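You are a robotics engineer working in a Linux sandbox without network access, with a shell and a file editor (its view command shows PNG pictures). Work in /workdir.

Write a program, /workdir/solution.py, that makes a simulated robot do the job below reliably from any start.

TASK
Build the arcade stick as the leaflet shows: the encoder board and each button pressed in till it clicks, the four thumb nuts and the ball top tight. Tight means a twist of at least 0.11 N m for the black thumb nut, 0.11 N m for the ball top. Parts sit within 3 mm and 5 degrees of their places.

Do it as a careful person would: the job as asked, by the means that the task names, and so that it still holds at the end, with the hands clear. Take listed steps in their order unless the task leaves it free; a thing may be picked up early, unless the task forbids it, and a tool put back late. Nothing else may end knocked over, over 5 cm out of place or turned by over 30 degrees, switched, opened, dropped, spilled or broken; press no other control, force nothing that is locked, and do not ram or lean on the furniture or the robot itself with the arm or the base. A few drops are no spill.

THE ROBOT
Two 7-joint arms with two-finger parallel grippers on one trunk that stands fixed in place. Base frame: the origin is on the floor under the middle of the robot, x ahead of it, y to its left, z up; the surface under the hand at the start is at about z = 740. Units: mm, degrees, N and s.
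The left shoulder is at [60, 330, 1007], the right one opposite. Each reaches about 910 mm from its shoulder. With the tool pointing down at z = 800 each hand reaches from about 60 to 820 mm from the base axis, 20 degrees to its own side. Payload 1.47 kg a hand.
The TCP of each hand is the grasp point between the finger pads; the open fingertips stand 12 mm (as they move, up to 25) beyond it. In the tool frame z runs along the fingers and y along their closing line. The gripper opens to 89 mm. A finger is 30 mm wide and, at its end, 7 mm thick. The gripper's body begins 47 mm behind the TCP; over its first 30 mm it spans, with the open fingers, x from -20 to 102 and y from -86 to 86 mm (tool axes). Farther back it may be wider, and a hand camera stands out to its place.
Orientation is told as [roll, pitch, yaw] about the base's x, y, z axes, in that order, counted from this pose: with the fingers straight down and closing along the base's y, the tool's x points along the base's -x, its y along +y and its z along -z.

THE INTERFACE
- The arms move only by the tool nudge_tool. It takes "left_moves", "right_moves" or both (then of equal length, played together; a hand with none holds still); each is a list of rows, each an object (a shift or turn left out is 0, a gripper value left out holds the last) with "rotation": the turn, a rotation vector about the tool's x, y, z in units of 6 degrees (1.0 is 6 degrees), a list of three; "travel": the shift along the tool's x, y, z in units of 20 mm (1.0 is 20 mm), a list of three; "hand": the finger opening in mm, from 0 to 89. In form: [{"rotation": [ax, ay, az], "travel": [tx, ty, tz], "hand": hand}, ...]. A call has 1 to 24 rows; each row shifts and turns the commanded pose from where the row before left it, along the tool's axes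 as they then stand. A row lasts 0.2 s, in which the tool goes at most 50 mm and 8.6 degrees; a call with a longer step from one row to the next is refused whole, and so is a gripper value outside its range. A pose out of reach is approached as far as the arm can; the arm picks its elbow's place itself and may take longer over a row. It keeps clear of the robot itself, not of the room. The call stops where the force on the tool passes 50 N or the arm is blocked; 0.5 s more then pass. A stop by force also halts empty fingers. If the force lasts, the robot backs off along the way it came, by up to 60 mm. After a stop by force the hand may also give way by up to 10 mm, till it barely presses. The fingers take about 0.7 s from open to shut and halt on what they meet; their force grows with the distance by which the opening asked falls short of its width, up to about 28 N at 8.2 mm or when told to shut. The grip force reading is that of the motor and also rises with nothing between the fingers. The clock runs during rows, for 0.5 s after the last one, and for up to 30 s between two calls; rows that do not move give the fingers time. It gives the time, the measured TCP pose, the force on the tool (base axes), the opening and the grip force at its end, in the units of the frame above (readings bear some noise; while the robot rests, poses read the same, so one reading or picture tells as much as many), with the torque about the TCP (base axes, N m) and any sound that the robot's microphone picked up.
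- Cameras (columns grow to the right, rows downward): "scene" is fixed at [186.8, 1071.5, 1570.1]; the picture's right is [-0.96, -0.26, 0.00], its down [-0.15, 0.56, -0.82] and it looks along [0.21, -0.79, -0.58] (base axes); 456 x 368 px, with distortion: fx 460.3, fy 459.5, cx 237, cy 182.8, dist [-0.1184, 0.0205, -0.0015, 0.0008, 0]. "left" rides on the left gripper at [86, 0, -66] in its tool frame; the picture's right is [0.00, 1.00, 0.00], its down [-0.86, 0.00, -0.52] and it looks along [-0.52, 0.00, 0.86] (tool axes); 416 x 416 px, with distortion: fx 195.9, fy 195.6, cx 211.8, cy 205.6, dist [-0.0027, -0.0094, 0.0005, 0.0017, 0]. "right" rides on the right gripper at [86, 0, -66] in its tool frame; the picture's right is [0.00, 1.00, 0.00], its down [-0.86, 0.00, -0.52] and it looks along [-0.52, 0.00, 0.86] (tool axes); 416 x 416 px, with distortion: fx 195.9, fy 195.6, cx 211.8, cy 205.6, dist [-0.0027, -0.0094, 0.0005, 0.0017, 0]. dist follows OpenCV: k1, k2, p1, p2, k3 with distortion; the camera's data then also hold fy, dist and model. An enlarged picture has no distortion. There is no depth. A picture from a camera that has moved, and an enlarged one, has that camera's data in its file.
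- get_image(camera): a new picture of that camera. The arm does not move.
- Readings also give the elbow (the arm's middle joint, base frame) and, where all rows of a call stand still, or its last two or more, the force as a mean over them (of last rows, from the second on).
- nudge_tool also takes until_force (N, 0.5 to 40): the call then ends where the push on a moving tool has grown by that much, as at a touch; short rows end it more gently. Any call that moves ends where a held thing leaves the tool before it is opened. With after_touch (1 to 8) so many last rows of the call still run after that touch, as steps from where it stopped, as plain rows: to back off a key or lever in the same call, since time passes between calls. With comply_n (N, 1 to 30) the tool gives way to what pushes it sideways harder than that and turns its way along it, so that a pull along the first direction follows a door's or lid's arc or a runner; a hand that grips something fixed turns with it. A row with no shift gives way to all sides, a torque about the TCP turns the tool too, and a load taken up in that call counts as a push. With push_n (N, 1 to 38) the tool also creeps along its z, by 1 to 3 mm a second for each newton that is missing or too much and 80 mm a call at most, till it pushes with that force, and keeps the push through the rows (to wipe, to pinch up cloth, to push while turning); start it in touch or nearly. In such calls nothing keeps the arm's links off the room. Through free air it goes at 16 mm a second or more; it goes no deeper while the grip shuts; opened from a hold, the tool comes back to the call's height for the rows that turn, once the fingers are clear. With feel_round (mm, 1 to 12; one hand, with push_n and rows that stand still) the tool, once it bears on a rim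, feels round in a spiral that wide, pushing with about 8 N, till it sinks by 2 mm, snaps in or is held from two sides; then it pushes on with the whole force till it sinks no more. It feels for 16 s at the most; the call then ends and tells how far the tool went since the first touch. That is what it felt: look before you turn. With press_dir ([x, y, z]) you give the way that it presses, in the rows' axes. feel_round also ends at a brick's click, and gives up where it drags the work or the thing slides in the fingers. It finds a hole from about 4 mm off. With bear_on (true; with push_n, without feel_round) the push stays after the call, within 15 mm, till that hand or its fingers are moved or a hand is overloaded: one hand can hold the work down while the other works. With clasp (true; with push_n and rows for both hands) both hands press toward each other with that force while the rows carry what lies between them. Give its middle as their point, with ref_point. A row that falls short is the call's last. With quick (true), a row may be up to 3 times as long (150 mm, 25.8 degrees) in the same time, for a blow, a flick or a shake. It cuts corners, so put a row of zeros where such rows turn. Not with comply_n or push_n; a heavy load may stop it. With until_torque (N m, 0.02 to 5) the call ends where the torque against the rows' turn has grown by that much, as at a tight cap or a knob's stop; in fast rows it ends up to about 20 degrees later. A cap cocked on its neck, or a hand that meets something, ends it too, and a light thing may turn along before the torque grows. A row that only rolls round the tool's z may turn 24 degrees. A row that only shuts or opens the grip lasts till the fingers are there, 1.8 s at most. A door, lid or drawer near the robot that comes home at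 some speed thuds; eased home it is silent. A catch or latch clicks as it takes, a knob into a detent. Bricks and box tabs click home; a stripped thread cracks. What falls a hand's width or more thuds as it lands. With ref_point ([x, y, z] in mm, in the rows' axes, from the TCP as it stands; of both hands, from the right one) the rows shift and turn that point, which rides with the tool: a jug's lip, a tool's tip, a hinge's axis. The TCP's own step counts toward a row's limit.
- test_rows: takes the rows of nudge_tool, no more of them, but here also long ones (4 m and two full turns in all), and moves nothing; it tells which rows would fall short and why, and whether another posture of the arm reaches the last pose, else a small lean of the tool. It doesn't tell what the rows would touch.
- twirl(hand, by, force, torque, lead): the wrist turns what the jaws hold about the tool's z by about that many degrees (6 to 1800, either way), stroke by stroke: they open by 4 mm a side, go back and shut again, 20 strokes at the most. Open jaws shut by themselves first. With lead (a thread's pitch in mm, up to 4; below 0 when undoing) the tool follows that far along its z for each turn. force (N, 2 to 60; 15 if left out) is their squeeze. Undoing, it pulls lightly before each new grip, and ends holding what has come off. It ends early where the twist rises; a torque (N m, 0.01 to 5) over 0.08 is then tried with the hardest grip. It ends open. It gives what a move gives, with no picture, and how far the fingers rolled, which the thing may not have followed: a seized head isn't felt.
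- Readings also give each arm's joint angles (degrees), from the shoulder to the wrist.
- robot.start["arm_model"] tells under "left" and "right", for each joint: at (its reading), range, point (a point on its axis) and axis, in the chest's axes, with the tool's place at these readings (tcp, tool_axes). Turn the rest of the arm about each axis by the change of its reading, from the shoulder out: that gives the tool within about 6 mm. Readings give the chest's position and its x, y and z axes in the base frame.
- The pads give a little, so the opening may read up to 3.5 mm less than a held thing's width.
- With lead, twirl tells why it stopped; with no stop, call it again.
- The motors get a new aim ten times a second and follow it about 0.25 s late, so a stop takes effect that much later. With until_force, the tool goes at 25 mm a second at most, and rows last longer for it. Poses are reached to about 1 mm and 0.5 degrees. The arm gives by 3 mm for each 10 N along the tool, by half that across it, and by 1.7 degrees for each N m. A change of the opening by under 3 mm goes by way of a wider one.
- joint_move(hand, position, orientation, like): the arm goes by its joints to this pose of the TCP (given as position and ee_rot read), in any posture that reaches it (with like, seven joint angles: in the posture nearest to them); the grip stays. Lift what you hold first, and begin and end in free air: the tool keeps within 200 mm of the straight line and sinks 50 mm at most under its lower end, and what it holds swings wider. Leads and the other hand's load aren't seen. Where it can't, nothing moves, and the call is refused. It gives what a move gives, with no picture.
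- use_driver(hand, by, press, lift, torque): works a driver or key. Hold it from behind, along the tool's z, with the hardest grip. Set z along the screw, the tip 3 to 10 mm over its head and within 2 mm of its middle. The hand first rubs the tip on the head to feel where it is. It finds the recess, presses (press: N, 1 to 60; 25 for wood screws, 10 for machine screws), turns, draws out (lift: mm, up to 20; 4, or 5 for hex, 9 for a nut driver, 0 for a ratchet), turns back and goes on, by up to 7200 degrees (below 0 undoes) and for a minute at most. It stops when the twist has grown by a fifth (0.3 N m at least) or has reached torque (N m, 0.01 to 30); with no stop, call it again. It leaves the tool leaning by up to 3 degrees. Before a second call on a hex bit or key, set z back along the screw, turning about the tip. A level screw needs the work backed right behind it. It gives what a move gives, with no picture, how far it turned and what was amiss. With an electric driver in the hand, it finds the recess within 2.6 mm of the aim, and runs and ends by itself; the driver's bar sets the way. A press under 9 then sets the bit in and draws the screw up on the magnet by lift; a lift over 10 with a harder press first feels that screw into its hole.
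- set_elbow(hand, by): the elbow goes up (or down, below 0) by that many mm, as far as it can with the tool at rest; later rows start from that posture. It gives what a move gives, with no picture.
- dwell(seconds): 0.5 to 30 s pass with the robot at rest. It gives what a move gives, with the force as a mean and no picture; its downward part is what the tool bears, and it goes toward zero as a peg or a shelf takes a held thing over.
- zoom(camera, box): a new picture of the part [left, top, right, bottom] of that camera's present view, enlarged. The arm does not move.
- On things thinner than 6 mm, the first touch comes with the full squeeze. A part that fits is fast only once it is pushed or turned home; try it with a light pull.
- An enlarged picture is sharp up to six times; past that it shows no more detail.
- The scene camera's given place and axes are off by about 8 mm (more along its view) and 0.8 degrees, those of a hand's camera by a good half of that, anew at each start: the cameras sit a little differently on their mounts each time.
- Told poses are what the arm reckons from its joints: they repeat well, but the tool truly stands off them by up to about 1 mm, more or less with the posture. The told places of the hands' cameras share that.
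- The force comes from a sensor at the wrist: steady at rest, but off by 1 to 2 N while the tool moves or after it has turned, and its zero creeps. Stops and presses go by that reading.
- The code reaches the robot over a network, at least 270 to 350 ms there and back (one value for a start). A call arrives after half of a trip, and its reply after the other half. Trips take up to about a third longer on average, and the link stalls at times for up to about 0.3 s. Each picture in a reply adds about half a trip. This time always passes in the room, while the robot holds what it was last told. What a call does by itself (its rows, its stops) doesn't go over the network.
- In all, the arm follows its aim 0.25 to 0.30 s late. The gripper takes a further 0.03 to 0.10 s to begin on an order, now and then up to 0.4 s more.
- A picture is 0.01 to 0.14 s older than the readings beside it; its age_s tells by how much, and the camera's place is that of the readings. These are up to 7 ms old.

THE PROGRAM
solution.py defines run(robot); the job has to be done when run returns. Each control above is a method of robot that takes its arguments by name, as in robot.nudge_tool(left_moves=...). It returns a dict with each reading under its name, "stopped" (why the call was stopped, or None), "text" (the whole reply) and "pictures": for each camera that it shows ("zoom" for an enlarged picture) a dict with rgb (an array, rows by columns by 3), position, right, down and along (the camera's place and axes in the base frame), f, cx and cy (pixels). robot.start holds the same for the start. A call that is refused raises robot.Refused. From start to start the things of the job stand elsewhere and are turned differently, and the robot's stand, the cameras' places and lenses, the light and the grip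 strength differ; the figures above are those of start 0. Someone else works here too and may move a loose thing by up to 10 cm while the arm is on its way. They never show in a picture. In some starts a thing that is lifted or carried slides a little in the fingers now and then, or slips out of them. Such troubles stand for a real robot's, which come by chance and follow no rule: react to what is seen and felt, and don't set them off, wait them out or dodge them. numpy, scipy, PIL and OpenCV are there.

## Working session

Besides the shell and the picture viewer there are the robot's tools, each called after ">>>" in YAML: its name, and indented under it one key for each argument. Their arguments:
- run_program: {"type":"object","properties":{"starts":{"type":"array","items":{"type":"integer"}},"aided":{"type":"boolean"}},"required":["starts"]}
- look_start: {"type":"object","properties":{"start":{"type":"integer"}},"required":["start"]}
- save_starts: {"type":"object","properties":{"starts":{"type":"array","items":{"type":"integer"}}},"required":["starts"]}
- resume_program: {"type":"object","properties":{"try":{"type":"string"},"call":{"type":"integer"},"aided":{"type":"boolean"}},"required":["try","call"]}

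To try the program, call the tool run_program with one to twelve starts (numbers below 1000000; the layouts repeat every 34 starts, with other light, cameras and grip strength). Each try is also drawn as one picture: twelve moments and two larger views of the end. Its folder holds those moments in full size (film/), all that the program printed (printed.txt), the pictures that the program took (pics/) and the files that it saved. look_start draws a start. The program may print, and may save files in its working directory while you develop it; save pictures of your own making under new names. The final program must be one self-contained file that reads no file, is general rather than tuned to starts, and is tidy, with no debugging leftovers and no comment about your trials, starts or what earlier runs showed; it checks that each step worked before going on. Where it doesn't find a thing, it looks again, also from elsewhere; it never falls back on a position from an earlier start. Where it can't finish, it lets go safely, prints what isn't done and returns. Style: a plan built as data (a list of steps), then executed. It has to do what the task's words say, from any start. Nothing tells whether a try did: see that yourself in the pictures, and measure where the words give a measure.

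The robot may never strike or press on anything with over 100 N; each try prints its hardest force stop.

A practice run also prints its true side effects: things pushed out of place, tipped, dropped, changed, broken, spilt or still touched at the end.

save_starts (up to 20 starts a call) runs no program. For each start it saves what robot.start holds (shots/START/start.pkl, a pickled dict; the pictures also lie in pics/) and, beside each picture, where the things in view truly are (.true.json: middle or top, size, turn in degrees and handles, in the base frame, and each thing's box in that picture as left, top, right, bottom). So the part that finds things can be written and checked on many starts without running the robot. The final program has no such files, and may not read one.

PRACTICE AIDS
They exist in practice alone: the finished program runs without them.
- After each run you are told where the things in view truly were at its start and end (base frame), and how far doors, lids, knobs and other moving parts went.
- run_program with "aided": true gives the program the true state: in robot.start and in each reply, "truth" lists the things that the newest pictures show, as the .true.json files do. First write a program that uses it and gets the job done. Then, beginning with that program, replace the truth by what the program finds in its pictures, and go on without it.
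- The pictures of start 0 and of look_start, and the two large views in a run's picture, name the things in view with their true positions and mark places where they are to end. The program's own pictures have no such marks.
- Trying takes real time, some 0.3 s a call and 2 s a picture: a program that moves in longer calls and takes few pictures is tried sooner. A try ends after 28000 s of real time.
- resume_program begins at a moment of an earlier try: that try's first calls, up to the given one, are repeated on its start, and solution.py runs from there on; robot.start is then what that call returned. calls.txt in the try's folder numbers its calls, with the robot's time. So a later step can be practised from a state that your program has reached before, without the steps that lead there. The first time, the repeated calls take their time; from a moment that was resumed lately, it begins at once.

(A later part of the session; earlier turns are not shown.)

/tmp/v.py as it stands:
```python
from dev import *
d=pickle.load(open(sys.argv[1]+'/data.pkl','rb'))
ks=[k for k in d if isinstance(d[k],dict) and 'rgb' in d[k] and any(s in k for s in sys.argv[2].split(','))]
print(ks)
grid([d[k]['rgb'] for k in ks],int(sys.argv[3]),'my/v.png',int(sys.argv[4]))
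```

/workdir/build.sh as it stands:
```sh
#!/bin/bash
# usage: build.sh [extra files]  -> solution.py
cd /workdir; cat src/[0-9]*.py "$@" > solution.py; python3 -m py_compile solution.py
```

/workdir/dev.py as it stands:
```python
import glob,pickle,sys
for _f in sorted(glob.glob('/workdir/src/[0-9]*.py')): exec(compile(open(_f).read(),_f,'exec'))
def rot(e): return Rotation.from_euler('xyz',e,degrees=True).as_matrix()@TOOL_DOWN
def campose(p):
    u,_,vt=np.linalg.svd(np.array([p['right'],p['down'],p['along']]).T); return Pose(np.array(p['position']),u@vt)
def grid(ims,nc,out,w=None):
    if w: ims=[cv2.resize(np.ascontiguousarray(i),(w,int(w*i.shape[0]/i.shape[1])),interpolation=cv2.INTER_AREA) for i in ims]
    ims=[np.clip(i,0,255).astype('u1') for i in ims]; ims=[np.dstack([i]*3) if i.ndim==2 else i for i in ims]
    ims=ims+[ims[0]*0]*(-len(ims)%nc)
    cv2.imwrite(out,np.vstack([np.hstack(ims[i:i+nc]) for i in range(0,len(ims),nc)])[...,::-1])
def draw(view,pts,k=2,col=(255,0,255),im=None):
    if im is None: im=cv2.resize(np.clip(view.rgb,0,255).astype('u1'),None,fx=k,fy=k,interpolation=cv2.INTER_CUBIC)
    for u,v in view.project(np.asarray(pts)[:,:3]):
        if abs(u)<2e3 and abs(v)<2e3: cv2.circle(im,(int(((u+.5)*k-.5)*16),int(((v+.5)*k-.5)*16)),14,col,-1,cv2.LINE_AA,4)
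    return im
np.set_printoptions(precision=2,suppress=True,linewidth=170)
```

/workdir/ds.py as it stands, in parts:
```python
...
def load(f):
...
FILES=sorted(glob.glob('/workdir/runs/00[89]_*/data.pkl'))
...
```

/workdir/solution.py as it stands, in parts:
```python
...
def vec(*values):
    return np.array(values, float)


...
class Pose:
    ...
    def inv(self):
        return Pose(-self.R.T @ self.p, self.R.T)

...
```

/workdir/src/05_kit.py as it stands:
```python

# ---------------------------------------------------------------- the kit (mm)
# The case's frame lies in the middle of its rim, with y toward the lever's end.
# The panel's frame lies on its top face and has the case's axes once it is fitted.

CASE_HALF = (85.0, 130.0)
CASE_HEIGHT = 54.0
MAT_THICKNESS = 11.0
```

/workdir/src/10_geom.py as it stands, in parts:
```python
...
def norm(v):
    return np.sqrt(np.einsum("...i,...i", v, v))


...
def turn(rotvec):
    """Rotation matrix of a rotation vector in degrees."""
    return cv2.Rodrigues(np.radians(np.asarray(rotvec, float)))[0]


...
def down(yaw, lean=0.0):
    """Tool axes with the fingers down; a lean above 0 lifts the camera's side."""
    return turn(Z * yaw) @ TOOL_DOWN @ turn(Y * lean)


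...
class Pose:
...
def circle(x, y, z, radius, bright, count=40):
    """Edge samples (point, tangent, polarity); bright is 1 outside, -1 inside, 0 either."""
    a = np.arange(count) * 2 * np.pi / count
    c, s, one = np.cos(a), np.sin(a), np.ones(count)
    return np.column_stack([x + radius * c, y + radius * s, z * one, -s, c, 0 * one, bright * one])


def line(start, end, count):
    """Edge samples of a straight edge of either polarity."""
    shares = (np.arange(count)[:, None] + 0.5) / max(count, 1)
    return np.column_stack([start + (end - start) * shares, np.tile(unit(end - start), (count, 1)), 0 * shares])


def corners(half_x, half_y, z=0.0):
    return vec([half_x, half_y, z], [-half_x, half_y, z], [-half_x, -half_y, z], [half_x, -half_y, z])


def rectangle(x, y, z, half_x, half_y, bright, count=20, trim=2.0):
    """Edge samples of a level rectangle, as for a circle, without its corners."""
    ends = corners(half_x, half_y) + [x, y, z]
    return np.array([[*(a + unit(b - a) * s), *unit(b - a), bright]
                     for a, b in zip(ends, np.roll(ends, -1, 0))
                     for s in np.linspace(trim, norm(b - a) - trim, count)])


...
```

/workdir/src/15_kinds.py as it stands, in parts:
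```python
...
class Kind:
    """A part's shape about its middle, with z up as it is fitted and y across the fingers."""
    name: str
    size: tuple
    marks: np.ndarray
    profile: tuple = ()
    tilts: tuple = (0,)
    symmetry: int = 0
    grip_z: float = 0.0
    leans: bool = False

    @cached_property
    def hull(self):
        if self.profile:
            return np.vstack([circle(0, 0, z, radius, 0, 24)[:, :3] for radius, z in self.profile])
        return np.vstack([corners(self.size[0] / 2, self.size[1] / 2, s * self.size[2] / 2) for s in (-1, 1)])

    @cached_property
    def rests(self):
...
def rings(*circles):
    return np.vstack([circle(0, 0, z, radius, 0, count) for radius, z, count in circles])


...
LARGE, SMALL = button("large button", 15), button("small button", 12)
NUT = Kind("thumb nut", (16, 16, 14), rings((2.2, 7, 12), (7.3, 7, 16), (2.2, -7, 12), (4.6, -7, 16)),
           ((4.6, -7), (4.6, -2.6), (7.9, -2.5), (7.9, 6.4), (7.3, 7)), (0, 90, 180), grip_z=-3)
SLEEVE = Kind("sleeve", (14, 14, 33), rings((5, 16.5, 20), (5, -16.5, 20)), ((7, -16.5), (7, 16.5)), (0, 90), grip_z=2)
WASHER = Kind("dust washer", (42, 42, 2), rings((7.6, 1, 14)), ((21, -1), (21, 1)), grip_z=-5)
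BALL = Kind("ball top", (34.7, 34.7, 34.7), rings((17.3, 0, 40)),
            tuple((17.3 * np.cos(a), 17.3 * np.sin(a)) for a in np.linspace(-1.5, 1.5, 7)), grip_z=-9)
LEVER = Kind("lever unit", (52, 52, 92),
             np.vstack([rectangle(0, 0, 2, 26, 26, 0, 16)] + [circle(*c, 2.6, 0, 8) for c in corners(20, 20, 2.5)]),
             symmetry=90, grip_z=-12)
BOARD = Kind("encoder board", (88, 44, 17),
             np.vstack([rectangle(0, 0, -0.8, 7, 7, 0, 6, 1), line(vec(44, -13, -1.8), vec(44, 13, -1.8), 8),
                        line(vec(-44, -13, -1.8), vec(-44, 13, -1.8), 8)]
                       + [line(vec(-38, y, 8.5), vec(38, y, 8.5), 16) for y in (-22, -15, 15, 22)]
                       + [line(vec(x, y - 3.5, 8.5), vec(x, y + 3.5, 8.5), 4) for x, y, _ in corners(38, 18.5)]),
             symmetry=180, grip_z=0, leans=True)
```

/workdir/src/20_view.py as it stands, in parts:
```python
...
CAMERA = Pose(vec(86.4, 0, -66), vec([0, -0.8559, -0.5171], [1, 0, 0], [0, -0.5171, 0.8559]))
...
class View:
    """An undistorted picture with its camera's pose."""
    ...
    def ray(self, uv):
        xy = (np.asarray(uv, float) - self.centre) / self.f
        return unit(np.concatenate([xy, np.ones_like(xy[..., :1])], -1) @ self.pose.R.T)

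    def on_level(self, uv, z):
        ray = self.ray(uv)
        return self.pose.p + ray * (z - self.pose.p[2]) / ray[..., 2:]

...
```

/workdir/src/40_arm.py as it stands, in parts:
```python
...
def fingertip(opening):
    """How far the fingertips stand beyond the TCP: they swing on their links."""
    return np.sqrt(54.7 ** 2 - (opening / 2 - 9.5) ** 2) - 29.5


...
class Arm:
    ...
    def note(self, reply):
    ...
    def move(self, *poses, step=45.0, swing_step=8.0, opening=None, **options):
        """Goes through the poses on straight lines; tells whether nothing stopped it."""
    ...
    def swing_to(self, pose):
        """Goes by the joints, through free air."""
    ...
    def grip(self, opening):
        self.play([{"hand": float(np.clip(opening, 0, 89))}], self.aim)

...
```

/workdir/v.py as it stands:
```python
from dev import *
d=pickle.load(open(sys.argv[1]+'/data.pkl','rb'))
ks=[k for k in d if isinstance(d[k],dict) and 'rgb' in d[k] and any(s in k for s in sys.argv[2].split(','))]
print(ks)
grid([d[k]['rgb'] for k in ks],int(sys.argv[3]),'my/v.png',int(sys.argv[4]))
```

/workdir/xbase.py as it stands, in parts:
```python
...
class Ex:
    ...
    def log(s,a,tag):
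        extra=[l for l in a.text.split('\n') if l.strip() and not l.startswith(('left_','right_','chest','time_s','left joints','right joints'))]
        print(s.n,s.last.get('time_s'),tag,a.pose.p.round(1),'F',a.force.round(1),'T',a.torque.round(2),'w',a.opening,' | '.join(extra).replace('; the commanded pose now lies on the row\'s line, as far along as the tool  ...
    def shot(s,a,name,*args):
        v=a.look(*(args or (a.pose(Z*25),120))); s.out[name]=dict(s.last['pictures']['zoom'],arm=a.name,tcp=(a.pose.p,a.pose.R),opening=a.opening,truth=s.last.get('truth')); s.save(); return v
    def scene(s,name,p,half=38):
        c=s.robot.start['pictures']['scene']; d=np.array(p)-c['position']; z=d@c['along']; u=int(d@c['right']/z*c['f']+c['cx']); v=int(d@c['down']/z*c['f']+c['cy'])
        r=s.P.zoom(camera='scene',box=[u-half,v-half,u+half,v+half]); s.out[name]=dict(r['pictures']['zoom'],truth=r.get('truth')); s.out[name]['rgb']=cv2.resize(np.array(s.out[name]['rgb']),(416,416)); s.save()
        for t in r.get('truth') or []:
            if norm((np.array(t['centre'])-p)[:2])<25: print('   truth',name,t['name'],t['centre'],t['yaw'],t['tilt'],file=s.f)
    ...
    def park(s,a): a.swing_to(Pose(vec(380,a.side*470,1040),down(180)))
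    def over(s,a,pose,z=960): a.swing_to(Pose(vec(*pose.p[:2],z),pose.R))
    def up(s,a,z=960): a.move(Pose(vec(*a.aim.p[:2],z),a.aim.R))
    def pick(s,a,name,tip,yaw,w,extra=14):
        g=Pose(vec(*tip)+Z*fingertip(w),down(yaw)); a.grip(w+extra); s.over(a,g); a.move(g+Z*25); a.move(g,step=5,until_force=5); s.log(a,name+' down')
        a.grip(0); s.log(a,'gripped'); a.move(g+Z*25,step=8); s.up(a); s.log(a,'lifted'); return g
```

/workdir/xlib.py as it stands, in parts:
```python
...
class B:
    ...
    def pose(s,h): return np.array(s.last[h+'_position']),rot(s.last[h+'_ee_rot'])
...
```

```bash
cd /workdir && cat > x_hand.py <<'E'

def run(robot):
    E=Ex(robot); L,R=E.L,E.R
    t=[t for t in robot.start['truth'] if t['tilt']>170][0]; nut='nut' in t['name']
    p=vec(*t['centre']); A,B=(L,R) if p[1]>0 else (R,L); E.park(B)
    w,wb,za,zb=(16,16,0.5,2.5) if nut else (30,33,-2,4)
    E.pick(A,'part',p-Z*za,90,w)
    H=vec(460,0,1000); Ra=turn(X*-A.side*90)@down(180); ax=Ra[:,2]
    A.swing_to(Pose(H-ax*(fingertip(w)-za),Ra)); E.log(A,'presented')
    Rb=turn(X*-B.side*90)@down(180-90*B.side); part=A.pose(Z*(fingertip(w)-za))
    g=Pose(part+ax*(zb+fingertip(wb)),Rb)
    B.grip(wb+12); B.swing_to(g+ax*110); E.log(B,'standoff'); E.shot(B,'far',part,100); E.scene('s0',part,50)
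    for d in (50,25,15,10,5,2,0):
        B.aim=B.pose; B.move(g+ax*d,step=10 if d>20 else 2,**({} if d>20 else dict(until_force=3))); E.log(B,f'at {d} err {(B.pose.p-g.p).round(1)}'); A.note(E.last); E.log(A,'   A')
        if d in (25,0): E.shot(B,f'b{d}',part,80); E.shot(A,f'a{d}',part,80)
    B.grip(0); E.log(B,'grip'); A.note(E.last); E.log(A,'   A'); E.shot(B,'bgrip',part,80)
    A.grip(w+10); E.log(A,'open'); A.move(A.aim+ax*-60,step=10); E.log(A,'back'); B.note(E.last); E.log(B,'   B'); E.shot(B,'bheld',part,80); E.shot(A,'aheld',part,80)
    E.park(A); g=Pose(vec(250,B.side*130,751+t['size'][2]/2+zb+fingertip(wb)),down(180)); g.p[:2]=[t['centre'] for t in robot.start['truth'] if 'washer' in t['name']][0][:2]; g.p+=[40,140,0]
    E.over(B,g); B.move(g+Z*12); B.move(g+Z*-3,step=1,until_force=2); E.log(B,'down'); B.grip(wb+8); E.up(B); E.scene('end',g.p)
E
./build.sh xbase.py x_hand.py
```

```text
(no output)
```

>>> run_program:
  starts: [18,7]
  aided: true

```text
start 18: the program crashed; ended at 20 s after 9 calls; force stops 0; side effects: stick nut2 is still touched; picture: runs/016_start18/film.png
truly, at the start (base frame, mm): lever unit middle [612.0, -176.0, 786.0], turned 5.0 degrees; button panel middle [408.0, 395.0, 774.0], turned 0.0 degrees; shaft sleeve middle [507.0, -119.0, 767.0], turned -6.0 degrees; dust washer middle [286.0, -5.0, 764.0], turned -90.0 degrees; encoder board middle [536.0, -225.0, 765.0], turned -90.0 degrees; black thumb nut middle [262.0, 124.0, 758.0], turned 38.0 degrees; black thumb nut middle [272.0, 87.0, 758.0], turned -146.0 degrees; black thumb nut middle [206.0, -83.0, 747.0], turned 115.0 degrees; black thumb nut middle [564.0, 146.0, 758.0], turned -106.0 degrees; large button middle [340.0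, -302.0, 764.0], turned -33.0 degrees; large button middle [531.0, -70.0, 764.0], turned -113.0 degrees; large button middle [458.0, -80.0, 764.0], turned -90.0 degrees; large button middle [379.0, -227.0, 764.0], turned -59.0 degrees; large button middle [253.0, -172.0, 764.0], turned -89.0 degrees; large button middle [335.0, -84.0, 764.0], turned 98.0 degrees; large button middle [259.0, -247.0, 764.0], turned 36.0 degrees
truly, at the end (base frame, mm): lever unit middle [612.0, -176.0, 786.0], turned 5.0 degrees; button panel middle [408.0, 395.0, 774.0], turned 0.0 degrees; shaft sleeve middle [507.0, -119.0, 767.0], turned -6.0 degrees; dust washer middle [286.0, -5.0, 764.0], turned -90.0 degrees; encoder board middle [536.0, -225.0, 765.0], turned -90.0 degrees; black thumb nut middle [262.0, 124.0, 758.0], turned 38.0 degrees; black thumb nut middle [272.0, 87.0, 758.0], turned -146.0 degrees; black thumb nut middle [206.0, -83.0, 935.0], turned 114.0 degrees; black thumb nut middle [564.0, 146.0, 758.0], turned -106.0 degrees; large button middle [340.0, -302.0, 764.0], turned -33.0 degrees; large button middle [531.0, -70.0, 764.0], turned -113.0 degrees; large button middle [458.0, -80.0, 764.0], turned -90.0 degrees; large button middle [379.0, -227.0, 764.0], turned -59.0 degrees; large button middle [253.0, -172.0, 764.0], turned -89.0 degrees; large button middle [335.0, -84.0, 764.0], turned 98.0 degrees; large button middle [259.0, -247.0, 764.0], turned 36.0 degrees
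Traceback (most recent call last):
  File "solution.py", line 765, in run
    A.swing_to(Pose(H-ax*(fingertip(w)-za),Ra)); E.log(A,'presented')
    ~~~~~~~~~~^^^^^^^^^^^^^^^^^^^^^^^^^^^^^^^^^
  File "solution.py", line 650, in swing_to
    self.call("joint_move", pose, hand=self.name, position=pose.p.tolist(),
    ~~~~~~~~~^^^^^^^^^^^^^^^^^^^^^^^^^^^^^^^^^^^^^^^^^^^^^^^^^^^^^^^^^^^^^^
  File "solution.py", line 621, in call
    raise Trouble(f"{control} was refused: {refusal}") from None
<run_path>.Trouble: joint_move was refused: it found no way there; nothing moved

start 7: the program crashed; ended at 50 s after 32 calls; force stops 0; side effects: stick blue1 is still touched; picture: runs/016_start7/film.png
truly, at the start (base frame, mm): lever unit middle [520.0, -175.0, 797.0], turned -62.0 degrees; button panel middle [408.0, 345.0, 774.0], turned 0.0 degrees; shaft sleeve middle [320.0, 176.0, 767.0], turned -134.0 degrees; dust washer middle [286.0, -55.0, 764.0], turned -90.0 degrees; encoder board middle [536.0, -275.0, 765.0], turned -90.0 degrees; black thumb nut middle [320.0, 234.0, 758.0], turned 172.0 degrees; black thumb nut middle [224.0, -78.0, 747.0], turned 140.0 degrees; black thumb nut middle [243.0, 245.0, 758.0], turned -67.0 degrees; black thumb nut middle [252.0, 128.0, 758.0], turned 109.0 degrees; large button middle [397.0, -375.0, 753.0], turned -31.0 degrees; large button middle [547.0, -394.0, 753.0], turned 78.0 degrees; large button middle [399.0, -177.0, 764.0], turned 15.0 degrees; large button middle [461.0, -250.0, 764.0], turned -19.0 degrees; large button middle [620.0, -328.0, 753.0], turned 85.0 degrees; large button middle [621.0, -227.0, 753.0], turned 81.0 degrees; large button middle [247.0, -331.0, 764.0], turned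 156.0 degrees
truly, at the end (base frame, mm): lever unit middle [520.0, -175.0, 797.0], turned -62.0 degrees; button panel middle [408.0, 345.0, 774.0], turned 0.0 degrees; shaft sleeve middle [320.0, 176.0, 767.0], turned -134.0 degrees; dust washer middle [286.0, -55.0, 764.0], turned -90.0 degrees; encoder board middle [536.0, -275.0, 765.0], turned -90.0 degrees; black thumb nut middle [320.0, 234.0, 758.0], turned 172.0 degrees; black thumb nut middle [224.0, -78.0, 747.0], turned 140.0 degrees; black thumb nut middle [243.0, 245.0, 758.0], turned -67.0 degrees; black thumb nut middle [252.0, 128.0, 758.0], turned 109.0 degrees; large button middle [397.0, -375.0, 753.0], turned -31.0 degrees; large button middle [460.0, 0.0, 1000.0], turned -180.0 degrees; large button middle [399.0, -177.0, 764.0], turned 15.0 degrees; large button middle [461.0, -250.0, 764.0], turned -19.0 degrees; large button middle [620.0, -328.0, 753.0], turned 85.0 degrees; large button middle [621.0, -227.0, 753.0], turned 81.0 degrees; large button middle [247.0, -331.0, 764.0], turned 156.0 degrees
Traceback (most recent call last):
  File "solution.py", line 775, in run
    E.over(B,g); B.move(g+Z*12); B.move(g+Z*-3,step=1,until_force=2); E.log(B,'down'); B.grip(wb+8); E.up(B); E.scene('end',g.p)
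    ~~~~~~^^^^^
  File "solution.py", line 752, in over
    def over(s,a,pose,z=960): a.swing_to(Pose(vec(*pose.p[:2],z),pose.R))
                              ~~~~~~~~~~^^^^^^^^^^^^^^^^^^^^^^^^^^^^^^^^^
  File "solution.py", line 650, in swing_to
    self.call("joint_move", pose, hand=self.name, position=pose.p.tolist(),
    ~~~~~~~~~^^^^^^^^^^^^^^^^^^^^^^^^^^^^^^^^^^^^^^^^^^^^^^^^^^^^^^^^^^^^^^
  File "solution.py", line 621, in call
    raise Trouble(f"{control} was refused: {refusal}") from None
<run_path>.Trouble: joint_move was refused: it found no way there; nothing moved
```

```bash
cd /workdir && cat runs/016_start7/log.txt | cut -c1-330; cat runs/016_start18/log.txt | cut -c1-200; python3 v.py runs/016_start7 far,s0,b,a 4 300
```

```text
5 11.0 part down [ 547.1 -394.4  779.7] F [-0.1  0.1  0. ] T [-0.02 -0.02 -0.01] w 43.5 
6 12.8 gripped [ 547.1 -394.4  779.9] F [-0.1  0.2  0.1] T [-0.03 -0.01  0.  ] w 29.1 
8 16.4 lifted [ 546.9 -394.3  960.5] F [ 0.1  0.  -0.3] T [ 0.    0.01 -0.01] w 29.1 
9 20.6 presented [459.6 -26.6 999.5] F [-1.1  1.5 -1.6] T [ 0.22  0.   -0.18] w 29.1 
11 25.6 standoff [459.8 138.8 999.6] F [ 0.3  1.1 -0.7] T [-0.1   0.02 -0.06] w 44.8 
   truth s0 large button [460.0, 0.0, 1000.0] -180.0 90
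14 28.8 at 50 err [-0.  49.6  0. ] [459.6  78.7 999.5] F [ 0.7  1.4 -0.9] T [-0.12  0.   -0.12] w 44.8 
14 28.8    A [459.7 -26.9 999.5] F [-1.2  1.6 -1.5] T [ 0.21  0.01 -0.19] w 29.1 
15 30.3 at 25 err [-0.3 25.3 -0.1] [459.3  54.4 999.4] F [ 0.2  0.9 -0.7] T [-0.1   0.   -0.04] w 44.8 
15 30.3    A [459.7 -27.  999.5] F [-1.1  1.7 -1.4] T [ 0.19  0.   -0.19] w 29.1 
18 33.5 at 15 err [ 0.5 15.2  0.4] [460.1  44.3 999.9] F [ 0.   0.2 -0.2] T [-0.03  0.01  0.01] w 44.8 
18 33.5    A [459.7 -27.  999.5] F [-0.9  1.6 -1.4] T [ 0.19  0.01 -0.16] w 29.1 
19 34.9 at 10 err [-0.2  9.5 -0.9] [459.4  38.6 998.6] F [-0.1 -0.1 -0.1] T [-0.02 -0.01  0.01] w 44.8 
19 34.9    A [459.7 -27.  999.4] F [-1.   1.5 -1.3] T [ 0.18  0.01 -0.17] w 29.1 
20 36.4 at 5 err [-0.1  5.6  0.7] [ 459.5   34.7 1000.2] F [-0.2 -0.3 -0.1] T [-0.01 -0.01  0.03] w 44.8 
20 36.4    A [459.7 -26.9 999.5] F [-0.9  1.6 -1.4] T [ 0.2   0.   -0.16] w 29.1 
21 37.8 at 2 err [-0.1  1.9 -0.5] [459.5  31.  999. ] F [-0.1  0.3  0.3] T [0.03 0.01 0.01] w 44.8 
21 37.8    A [459.6 -26.9 999.5] F [-1.4  1.9 -1.2] T [ 0.17  0.   -0.24] w 29.1 
22 38.9 at 0 err [-0.1  0.3 -0.1] [459.5  29.4 999.4] F [ 0.  -0.2 -0.3] T [-0.05  0.01 -0.01] w 44.8 
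22 38.9    A [459.7 -26.9 999.5] F [-1.1  1.8 -1.5] T [ 0.21  0.01 -0.17] w 29.1 
25 41.6 grip [459.4  29.4 999.4] F [-0.1  0.   0. ] T [-0.01  0.   -0.08] w 32.3 
25 41.6    A [459.8 -27.  999.5] F [-0.7  1.5 -1.6] T [ 0.22  0.01 -0.19] w 29.1 
27 43.4 open [459.8 -27.  999.5] F [-1.2  1.6 -1.7] T [ 0.25  0.01 -0.2 ] w 40.0 
28 45.6 back [460.2 -87.  999.9] F [-1.1  1.8 -1.2] T [ 0.19  0.   -0.19] w 40.0 
28 45.6    B [459.5  29.4 999.4] F [ 0.4  0.1 -0.2] T [-0.02  0.01 -0.08] w 32.3 
5 15.1 part down [205.8 -82.9 771.9] F [-0.3  0.3  0.3] T [-0.03 -0.04  0.  ] w 29.5 
6 16.3 gripped [205.7 -83.1 771.6] F [0.1 0.1 0.3] T [-0.02  0.01  0.  ] w 16.0 
8 19.7 lifted [205.4 -83.8 959.9] F [-0.3 -0.1 -0.1] T [ 0.02 -0.06  0.  ] w 16.0 
['far', 's0', 'b25', 'a25', 'b0', 'a0', 'bgrip', 'bheld', 'aheld']
```

View /workdir/my/v.png

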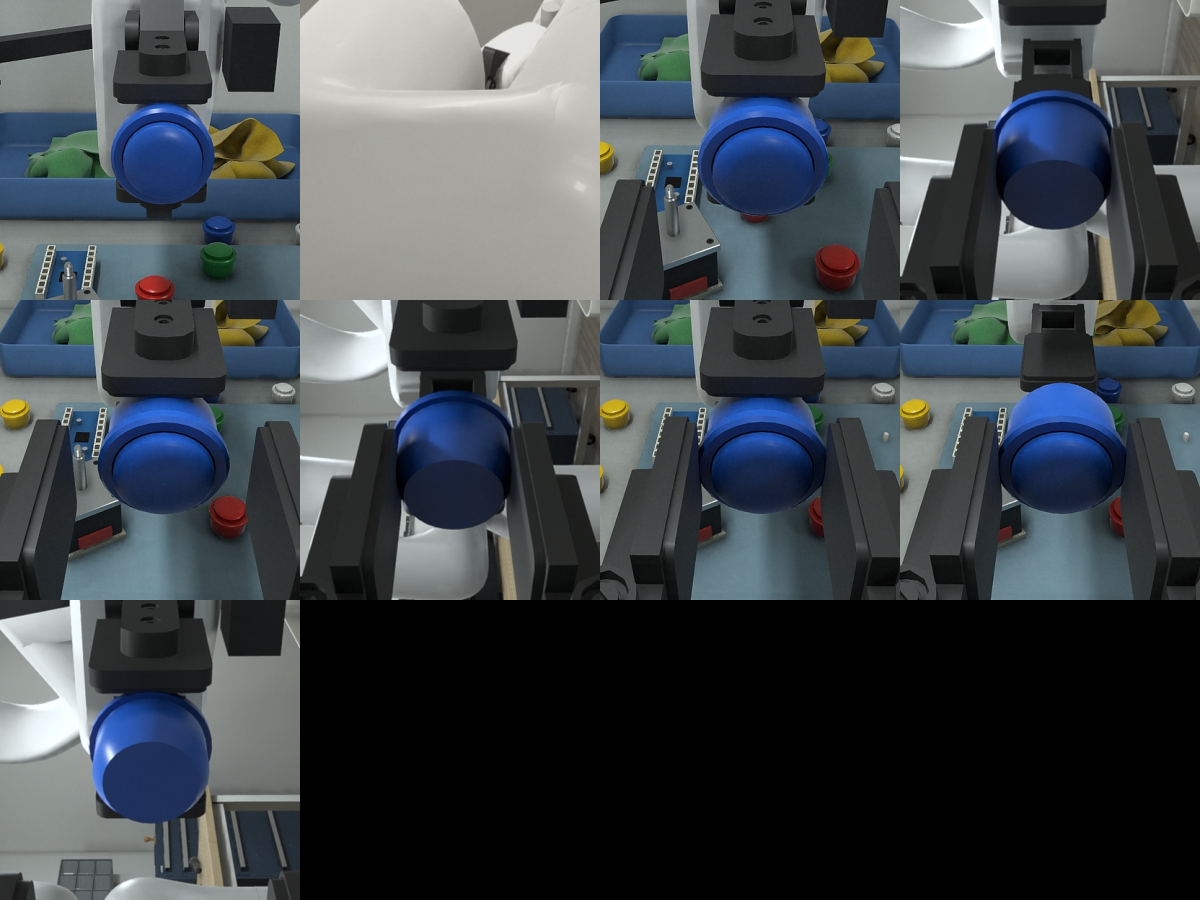

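```bash
cd /workdir
export OMP_NUM_THREADS=1 OPENBLAS_NUM_THREADS=1 && cat > /tmp/t4.py <<'E'
from dev import *
import json
ims=[]
for s in range(34):
    st=pickle.load(open(f'shots/{s}/start.pkl','rb')); ts=[]
    for f in glob.glob(f'shots/{s}/pics/*.true.json'): ts+=json.load(open(f))['things']
    c=vec(*[t for t in ts if 'panel' in t['name']][0]['centre'])+[25,-290,0]
    P=st['pictures']['scene']; K=np.array([[P['f'],0,P['cx']],[0,P.get('fy',P['f']),P['cy']],[0,0,1]]); D=np.array(P.get('dist',[0]*5),float); C=campose(P)
    def proj(P,p):
        l=campose(P).inv(p); K=np.array([[P['f'],0,P['cx']],[0,P.get('fy',P['f']),P['cy']],[0,0,1]]); return cv2.projectPoints(l[None],np.zeros(3),np.zeros(3),K,np.array(P['dist'],float))[0].ravel(),l[2]
    sc=json.load(open(f'shots/{s}/pics/000_scene.true.json'))['things']
    off=np.median([np.reshape(t['box'],(2,2)).mean(0)-proj(P,vec(*t['centre']))[0] for t in sc if 'large' in t['name']],0)
    r,g,b=np.float32(P['rgb']).transpose(2,0,1); n,lab,stt,cen=cv2.connectedComponentsWithStats(((r>1.6*g)&(r>1.6*b)&(r>50)).astype('u1'))
    out=[]
    for k in range(1,n):
        if stt[k,4]<12: continue
        xy=cv2.undistortPoints((cen[k]-off)[None,None],K,D).ravel(); ray=C.R@np.r_[xy,1]; p=C.p+ray*(766-C.p[2])/ray[2]
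        if p[0]>c[0]+140 and p[1]>c[1]-200 or p[1]<-520 or p[0]<150 or p[1]>c[1]+200: continue
        if any(norm((p-t['centre'])[:2])<(24 if 'large' in t['name'] else 0) for t in ts): continue
        q=p-c; out.append((int(q[0]),int(q[1]),int(stt[k,4]),'EDGE' if not(-175<q[0]<125 and abs(q[1])<388) else ''))
    print(s,out,[t['centre'] for t in ts if 'ball' in t['name']][:1])
E
python3 /tmp/t4.py
```

```text
Traceback (most recent call last):
  File "/tmp/t4.py", line 12, in <module>
    off=np.median([np.reshape(t['box'],(2,2)).mean(0)-proj(P,vec(*t['centre']))[0] for t in sc if 'large' in t['name']],0)
                              ~^^^^^^^
KeyError: 'box'
```

```bash
cd /workdir && export OMP_NUM_THREADS=1 OPENBLAS_NUM_THREADS=1 && sed -i "s/if 'large' in t\['name'\]\],0)/if 'large' in t['name'] and 'box' in t],0)/" /tmp/t4.py && python3 /tmp/t4.py | sed "s/, '')/)/g"
```

```text
0 [(-122, -329, 76)] []
1 [(39, -415, 77, 'EDGE'), (35, -181, 28)] []
2 [(166, -339, 24, 'EDGE'), (42, -330, 68)] []
3 [(210, -302, 16, 'EDGE'), (-38, -196, 78)] []
4 [(-120, -388, 115, 'EDGE')] []
5 [(91, -216, 21), (27, -195, 71)] []
6 [(37, -412, 68, 'EDGE'), (-67, -365, 91), (82, -220, 14)] []
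7 [(79, -210, 42), (-95, -244, 120)] []
8 [(-194, -297, 133, 'EDGE')] []
9 [(184, -236, 80, 'EDGE'), (-110, -172, 41)] []
10 [(76, -200, 18), (86, -373, 134)] []
11 [(-139, -316, 143)] []
12 [(104, -185, 23), (29, -186, 59)] []
13 [(-141, -310, 83)] []
14 [(-169, -370, 131)] []
15 [(-88, -251, 94)] []
16 [(130, -134, 91, 'EDGE'), (-104, -285, 38)] []
17 [(-172, -453, 126, 'EDGE')] []
18 [(20, -379, 111)] []
19 [(-107, -387, 80)] []
20 [(-148, -390, 91, 'EDGE')] []
21 [(89, -206, 32), (-123, -10, 155)] []
22 [(-192, -462, 123, 'EDGE')] []
23 [(73, -189, 34)] []
24 [(-13, -293, 65), (-160, -305, 21), (-195, -309, 17, 'EDGE')] []
25 [(-159, -243, 80), (109, -183, 16)] []
26 [(-182, -368, 66, 'EDGE'), (110, -244, 29)] []
27 [(85, -418, 76, 'EDGE')] []
28 [(-99, -339, 149), (82, -241, 26), (-191, -368, 84, 'EDGE')] []
29 [(-189, -391, 132, 'EDGE')] []
30 [(-149, -305, 86)] []
31 [(-38, -250, 81), (-123, -222, 175)] []
32 [(-97, -200, 107)] []
33 [(168, -350, 26, 'EDGE'), (-38, -365, 68)] []
```

```bash
cd /workdir && export OMP_NUM_THREADS=1 OPENBLAS_NUM_THREADS=1 && cat > /tmp/t5.py <<'E'
from dev import *
import json
ims=[]
for s in (1,5,13,19,22,27):
    st=pickle.load(open(f'shots/{s}/start.pkl','rb')); ts=[]
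    for f in glob.glob(f'shots/{s}/pics/*.true.json'): ts+=json.load(open(f))['things']
    c=vec(*[t for t in ts if 'panel' in t['name']][0]['centre'])+[25,-290,0]
    P=st['pictures']['scene']
    def proj(p):
        l=campose(P).inv(p); K=np.array([[P['f'],0,P['cx']],[0,P.get('fy',P['f']),P['cy']],[0,0,1]]); return cv2.projectPoints(l[None],np.zeros(3),np.zeros(3),K,np.array(P['dist'],float))[0].ravel()
    sc=json.load(open(f'shots/{s}/pics/000_scene.true.json'))['things']
    off=np.median([np.reshape(t['box'],(2,2)).mean(0)-proj(vec(*t['centre'])) for t in sc if 'box' in t and 'panel' not in t['name']],0)
    im=P['rgb'].copy()
    for x in range(200,900,25):
        for y,z,col in((c[1]+430,740,(255,0,0)),(c[1]+430,800,(0,255,0)),(c[1]+430,860,(0,0,255)),(-750,740,(255,0,255)),(-900,740,(255,128,0))):
            cv2.circle(im,tuple(int(v) for v in proj(vec(x,y,z))+off),1,col,-1)
    cv2.putText(im,str(s),(5,20),0,.7,(255,0,0)); ims.append(im)
grid(ims,3,'my/v.png')
E
python3 /tmp/t5.py
```

```text
(no output)
```

View /workdir/my/v.png

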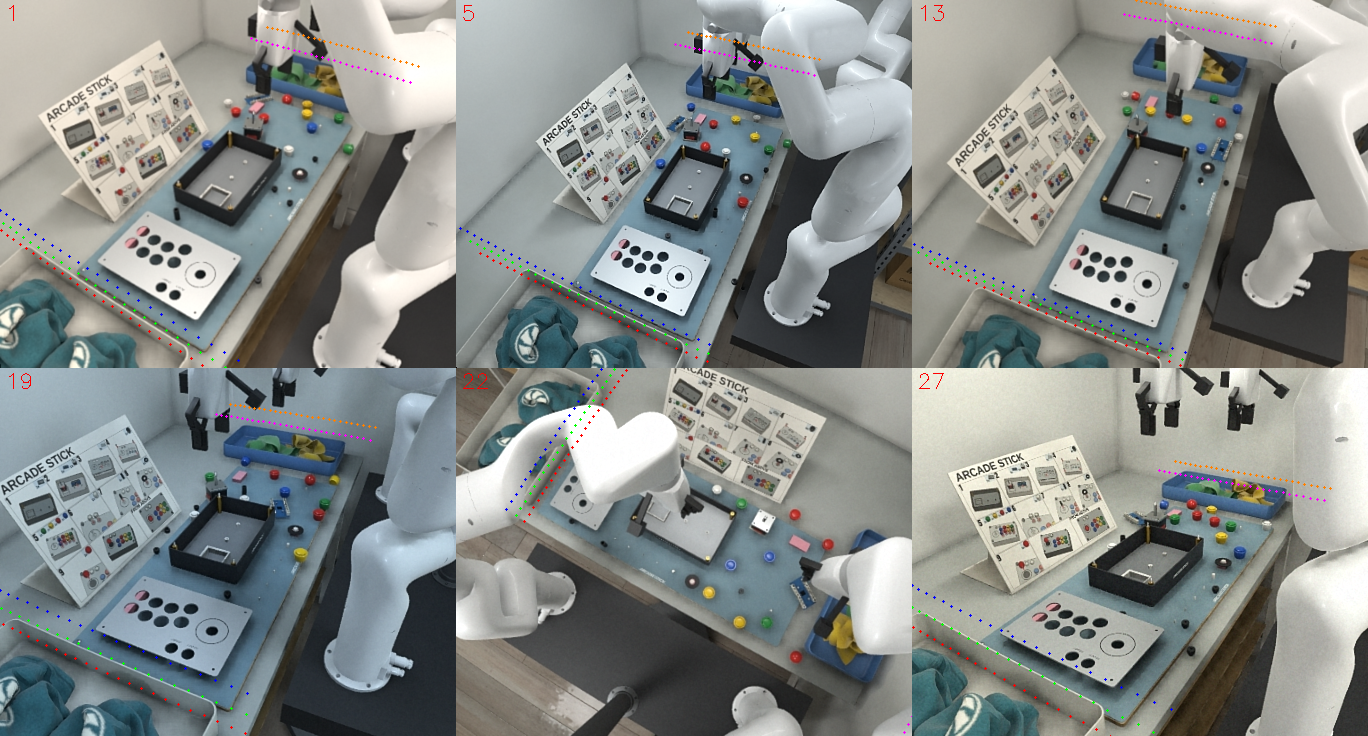

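```bash
cd /workdir && export OMP_NUM_THREADS=1 OPENBLAS_NUM_THREADS=1 && cat > /tmp/t6.py <<'E'
from ds import *
d=pickle.load(open('runs/016_start7/data.pkl','rb')); d7,V=load([f for f in FILES if 'start7' in f][0])
v=View(d['far'],campose(d['far'])@CAMERA.inv,0,d7['left'][0])
b=v.on_level(vec(40,218)*416/300,740); r=v.ray(vec(40,193)*416/300); print(b,v.pose.p+r*(b[1]+4-v.pose.p[1])/r[1])
ims=[]
for f in FILES[:4]:
    d,V=load(f); c=d['left_case']
    for k in ('left_sur1','left_sur2'):
        v=V[k]; im=None
        for z,col in((740,(255,0,0)),(800,(0,255,0)),(860,(0,0,255))): im=draw(v,[(x,c.p[1]+440,z) for x in range(200,800,15)],1,col,im)
        ims.append(im)
grid(ims,4,'my/v.png',340)
E
python3 /tmp/t6.py
```

```text
[ 583.73 -424.45  740.  ] [ 580.53 -420.45  771.97]
```

View /workdir/my/v.png

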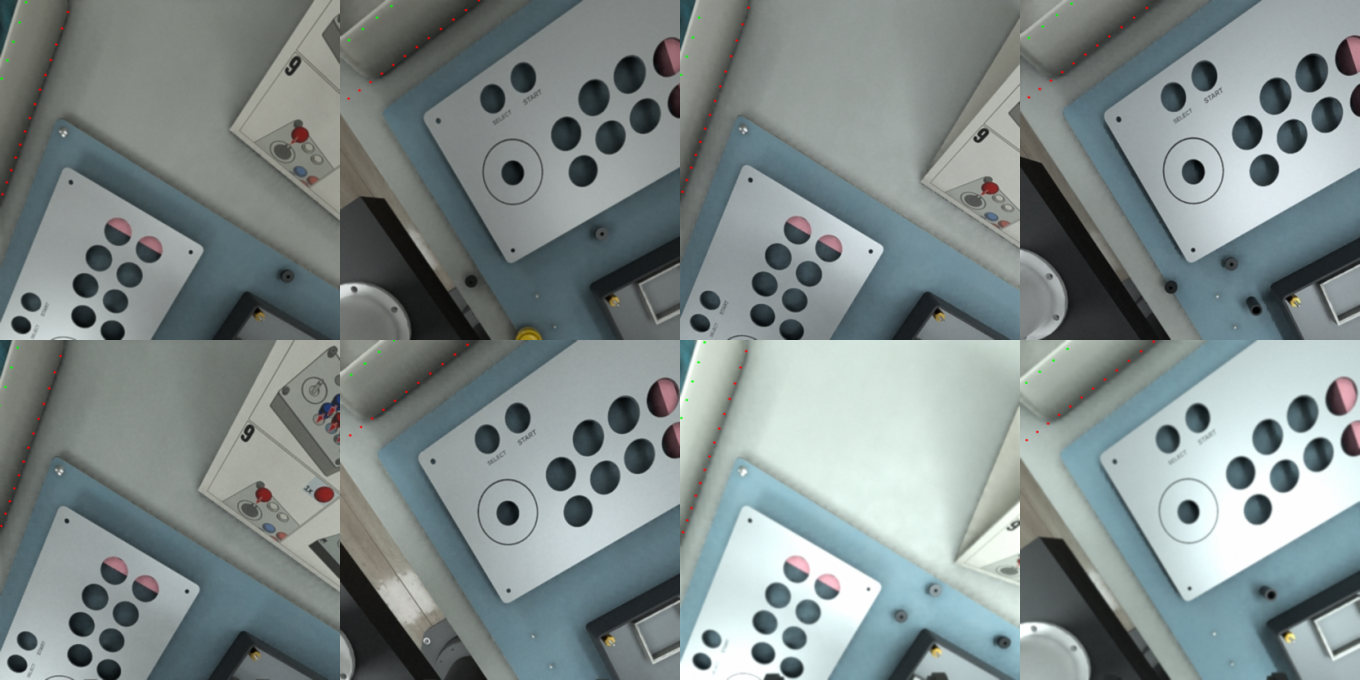

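```bash
cd /workdir && export OMP_NUM_THREADS=1 OPENBLAS_NUM_THREADS=1 && python3 - <<'E'
import re
open('src/05_kit.py','w').write('''
# ---------------------------------------------------------------- the kit (mm)
# The case's frame lies in the middle of its rim, with y toward the lever's end.

CASE_HALF = (85.0, 130.0)
FLOOR, MAT, TABLE, DECK = -51.0, -55.0, -66.0, 3.0     # levels in the case's frame; the deck is the fitted panel
SHAFT = (-4, 78)
STUDS = ((-73, 118), (73, -118), (-73, -118), (73, 118))
LARGE_HOLES = {"blue": ((-39, 14), (0, 14)), "red": ((-25, -23), (14, -23)),
               "yellow": ((-25, -60), (14, -60)), "green": ((-31, -97), (8, -97))}
SMALL_HOLES = ((62, 62), (62, 28))
''')
s=open('src/15_kinds.py').read()
s=s.replace('''with z up as it is fitted and y across the fingers."""''','''with the case's axes as it is fitted."""''')
s=s.replace('''    marks: np.ndarray
    profile: tuple = ()
    tilts: tuple = (0,)
    symmetry: int = 0
    grip_z: float = 0.0
    leans: bool = False
''','''    marks: np.ndarray       # edge samples, beside the outline of a round part
    profile: tuple = ()     # (radius, z) of a round part, from its foot up
    tilts: tuple = (0,)     # how it may lie, turned about its y
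    symmetry: int = 0       # the turn after which it looks the same, if it is not round
    grip_z: float = 0.0     # how far down the fingertips reach
    waist: float = 1.0      # where the fingertips of two hands meet when it is handed over
    leans: bool = False     # it rests at any slant
''')
s=s[:s.index('NUT = Kind')]+'''NUT = Kind("thumb nut", (16, 16, 14), rings((2.2, 7, 12), (7.3, 7, 16), (2.2, -7, 12), (4.6, -7, 16)),
           ((4.6, -7), (4.6, -2.6), (7.9, -2.5), (7.9, 6.4), (7.3, 7)), (0, 90, 180), grip_z=-3, waist=1.9)
SLEEVE = Kind("shaft sleeve", (14, 14, 33), rings((5, 16.5, 20), (5, -16.5, 20)), ((7, -16.5), (7, 16.5)),
              (0, 90), grip_z=2)
WASHER = Kind("dust washer", (42, 42, 2), rings((7.6, 1, 14)), ((21, -1), (21, 1)), grip_z=-4)
BALL = Kind("ball top", (34.7, 34.7, 34.7), rings((17.3, 0, 40)),
            tuple((17.3 * np.cos(a), 17.3 * np.sin(a)) for a in np.linspace(-1.5, 1.5, 7)), grip_z=-9)
LEVER = Kind("lever unit", (52, 52, 92),
             np.vstack([rectangle(0, 0, 2, 26, 26, 0, 16)] + [circle(*c, 2.6, 0, 8) for c in corners(20, 20, 2.5)]),
             symmetry=90, grip_z=-12)
BOARD = Kind("encoder board", (44, 88, 17),
             np.vstack([rectangle(0, 0, -0.8, 7, 7, 0, 6, 1)]
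                       + [line(vec(-13, y, -1.8), vec(13, y, -1.8), 8) for y in (-44, 44)]
                       + [line(vec(x, -38, 8.5), vec(x, 38, 8.5), 16) for x in (-22, -15, 15, 22)]
                       + [line(vec(x - 3.5, y, 8.5), vec(x + 3.5, y, 8.5), 4) for x, y, _ in corners(18.5, 38)]),
             tilts=(0, -14, 14), symmetry=180, grip_z=-0.5, leans=True)
PANEL = Kind("button panel", (170, 260, 3),
             np.vstack([rectangle(0, 0, 1.5, *CASE_HALF, 0, 20, 12), circle(*SHAFT, 1.5, 11.7, 0, 20)]
                       + [circle(*hole, 1.5, 15, 0, 12) for holes in LARGE_HOLES.values() for hole in holes]
                       + [circle(*hole, 1.5, 12, 0, 20) for hole in SMALL_HOLES]), symmetry=360)
'''
open('src/15_kinds.py','w').write(s)
E
cat > /tmp/t7.py <<'E'
from ds import *
ims=[]
for f in FILES:
    d,V=load(f)
    for k,v in V.items():
        if 'board' in k and 'obl' in k or 'unit' in k and 'obl' in k and f in FILES[:4]: ims.append(v.rgb)
grid(ims,6,'my/v.png',250)
E
python3 /tmp/t7.py
```

```text
(no output)
```

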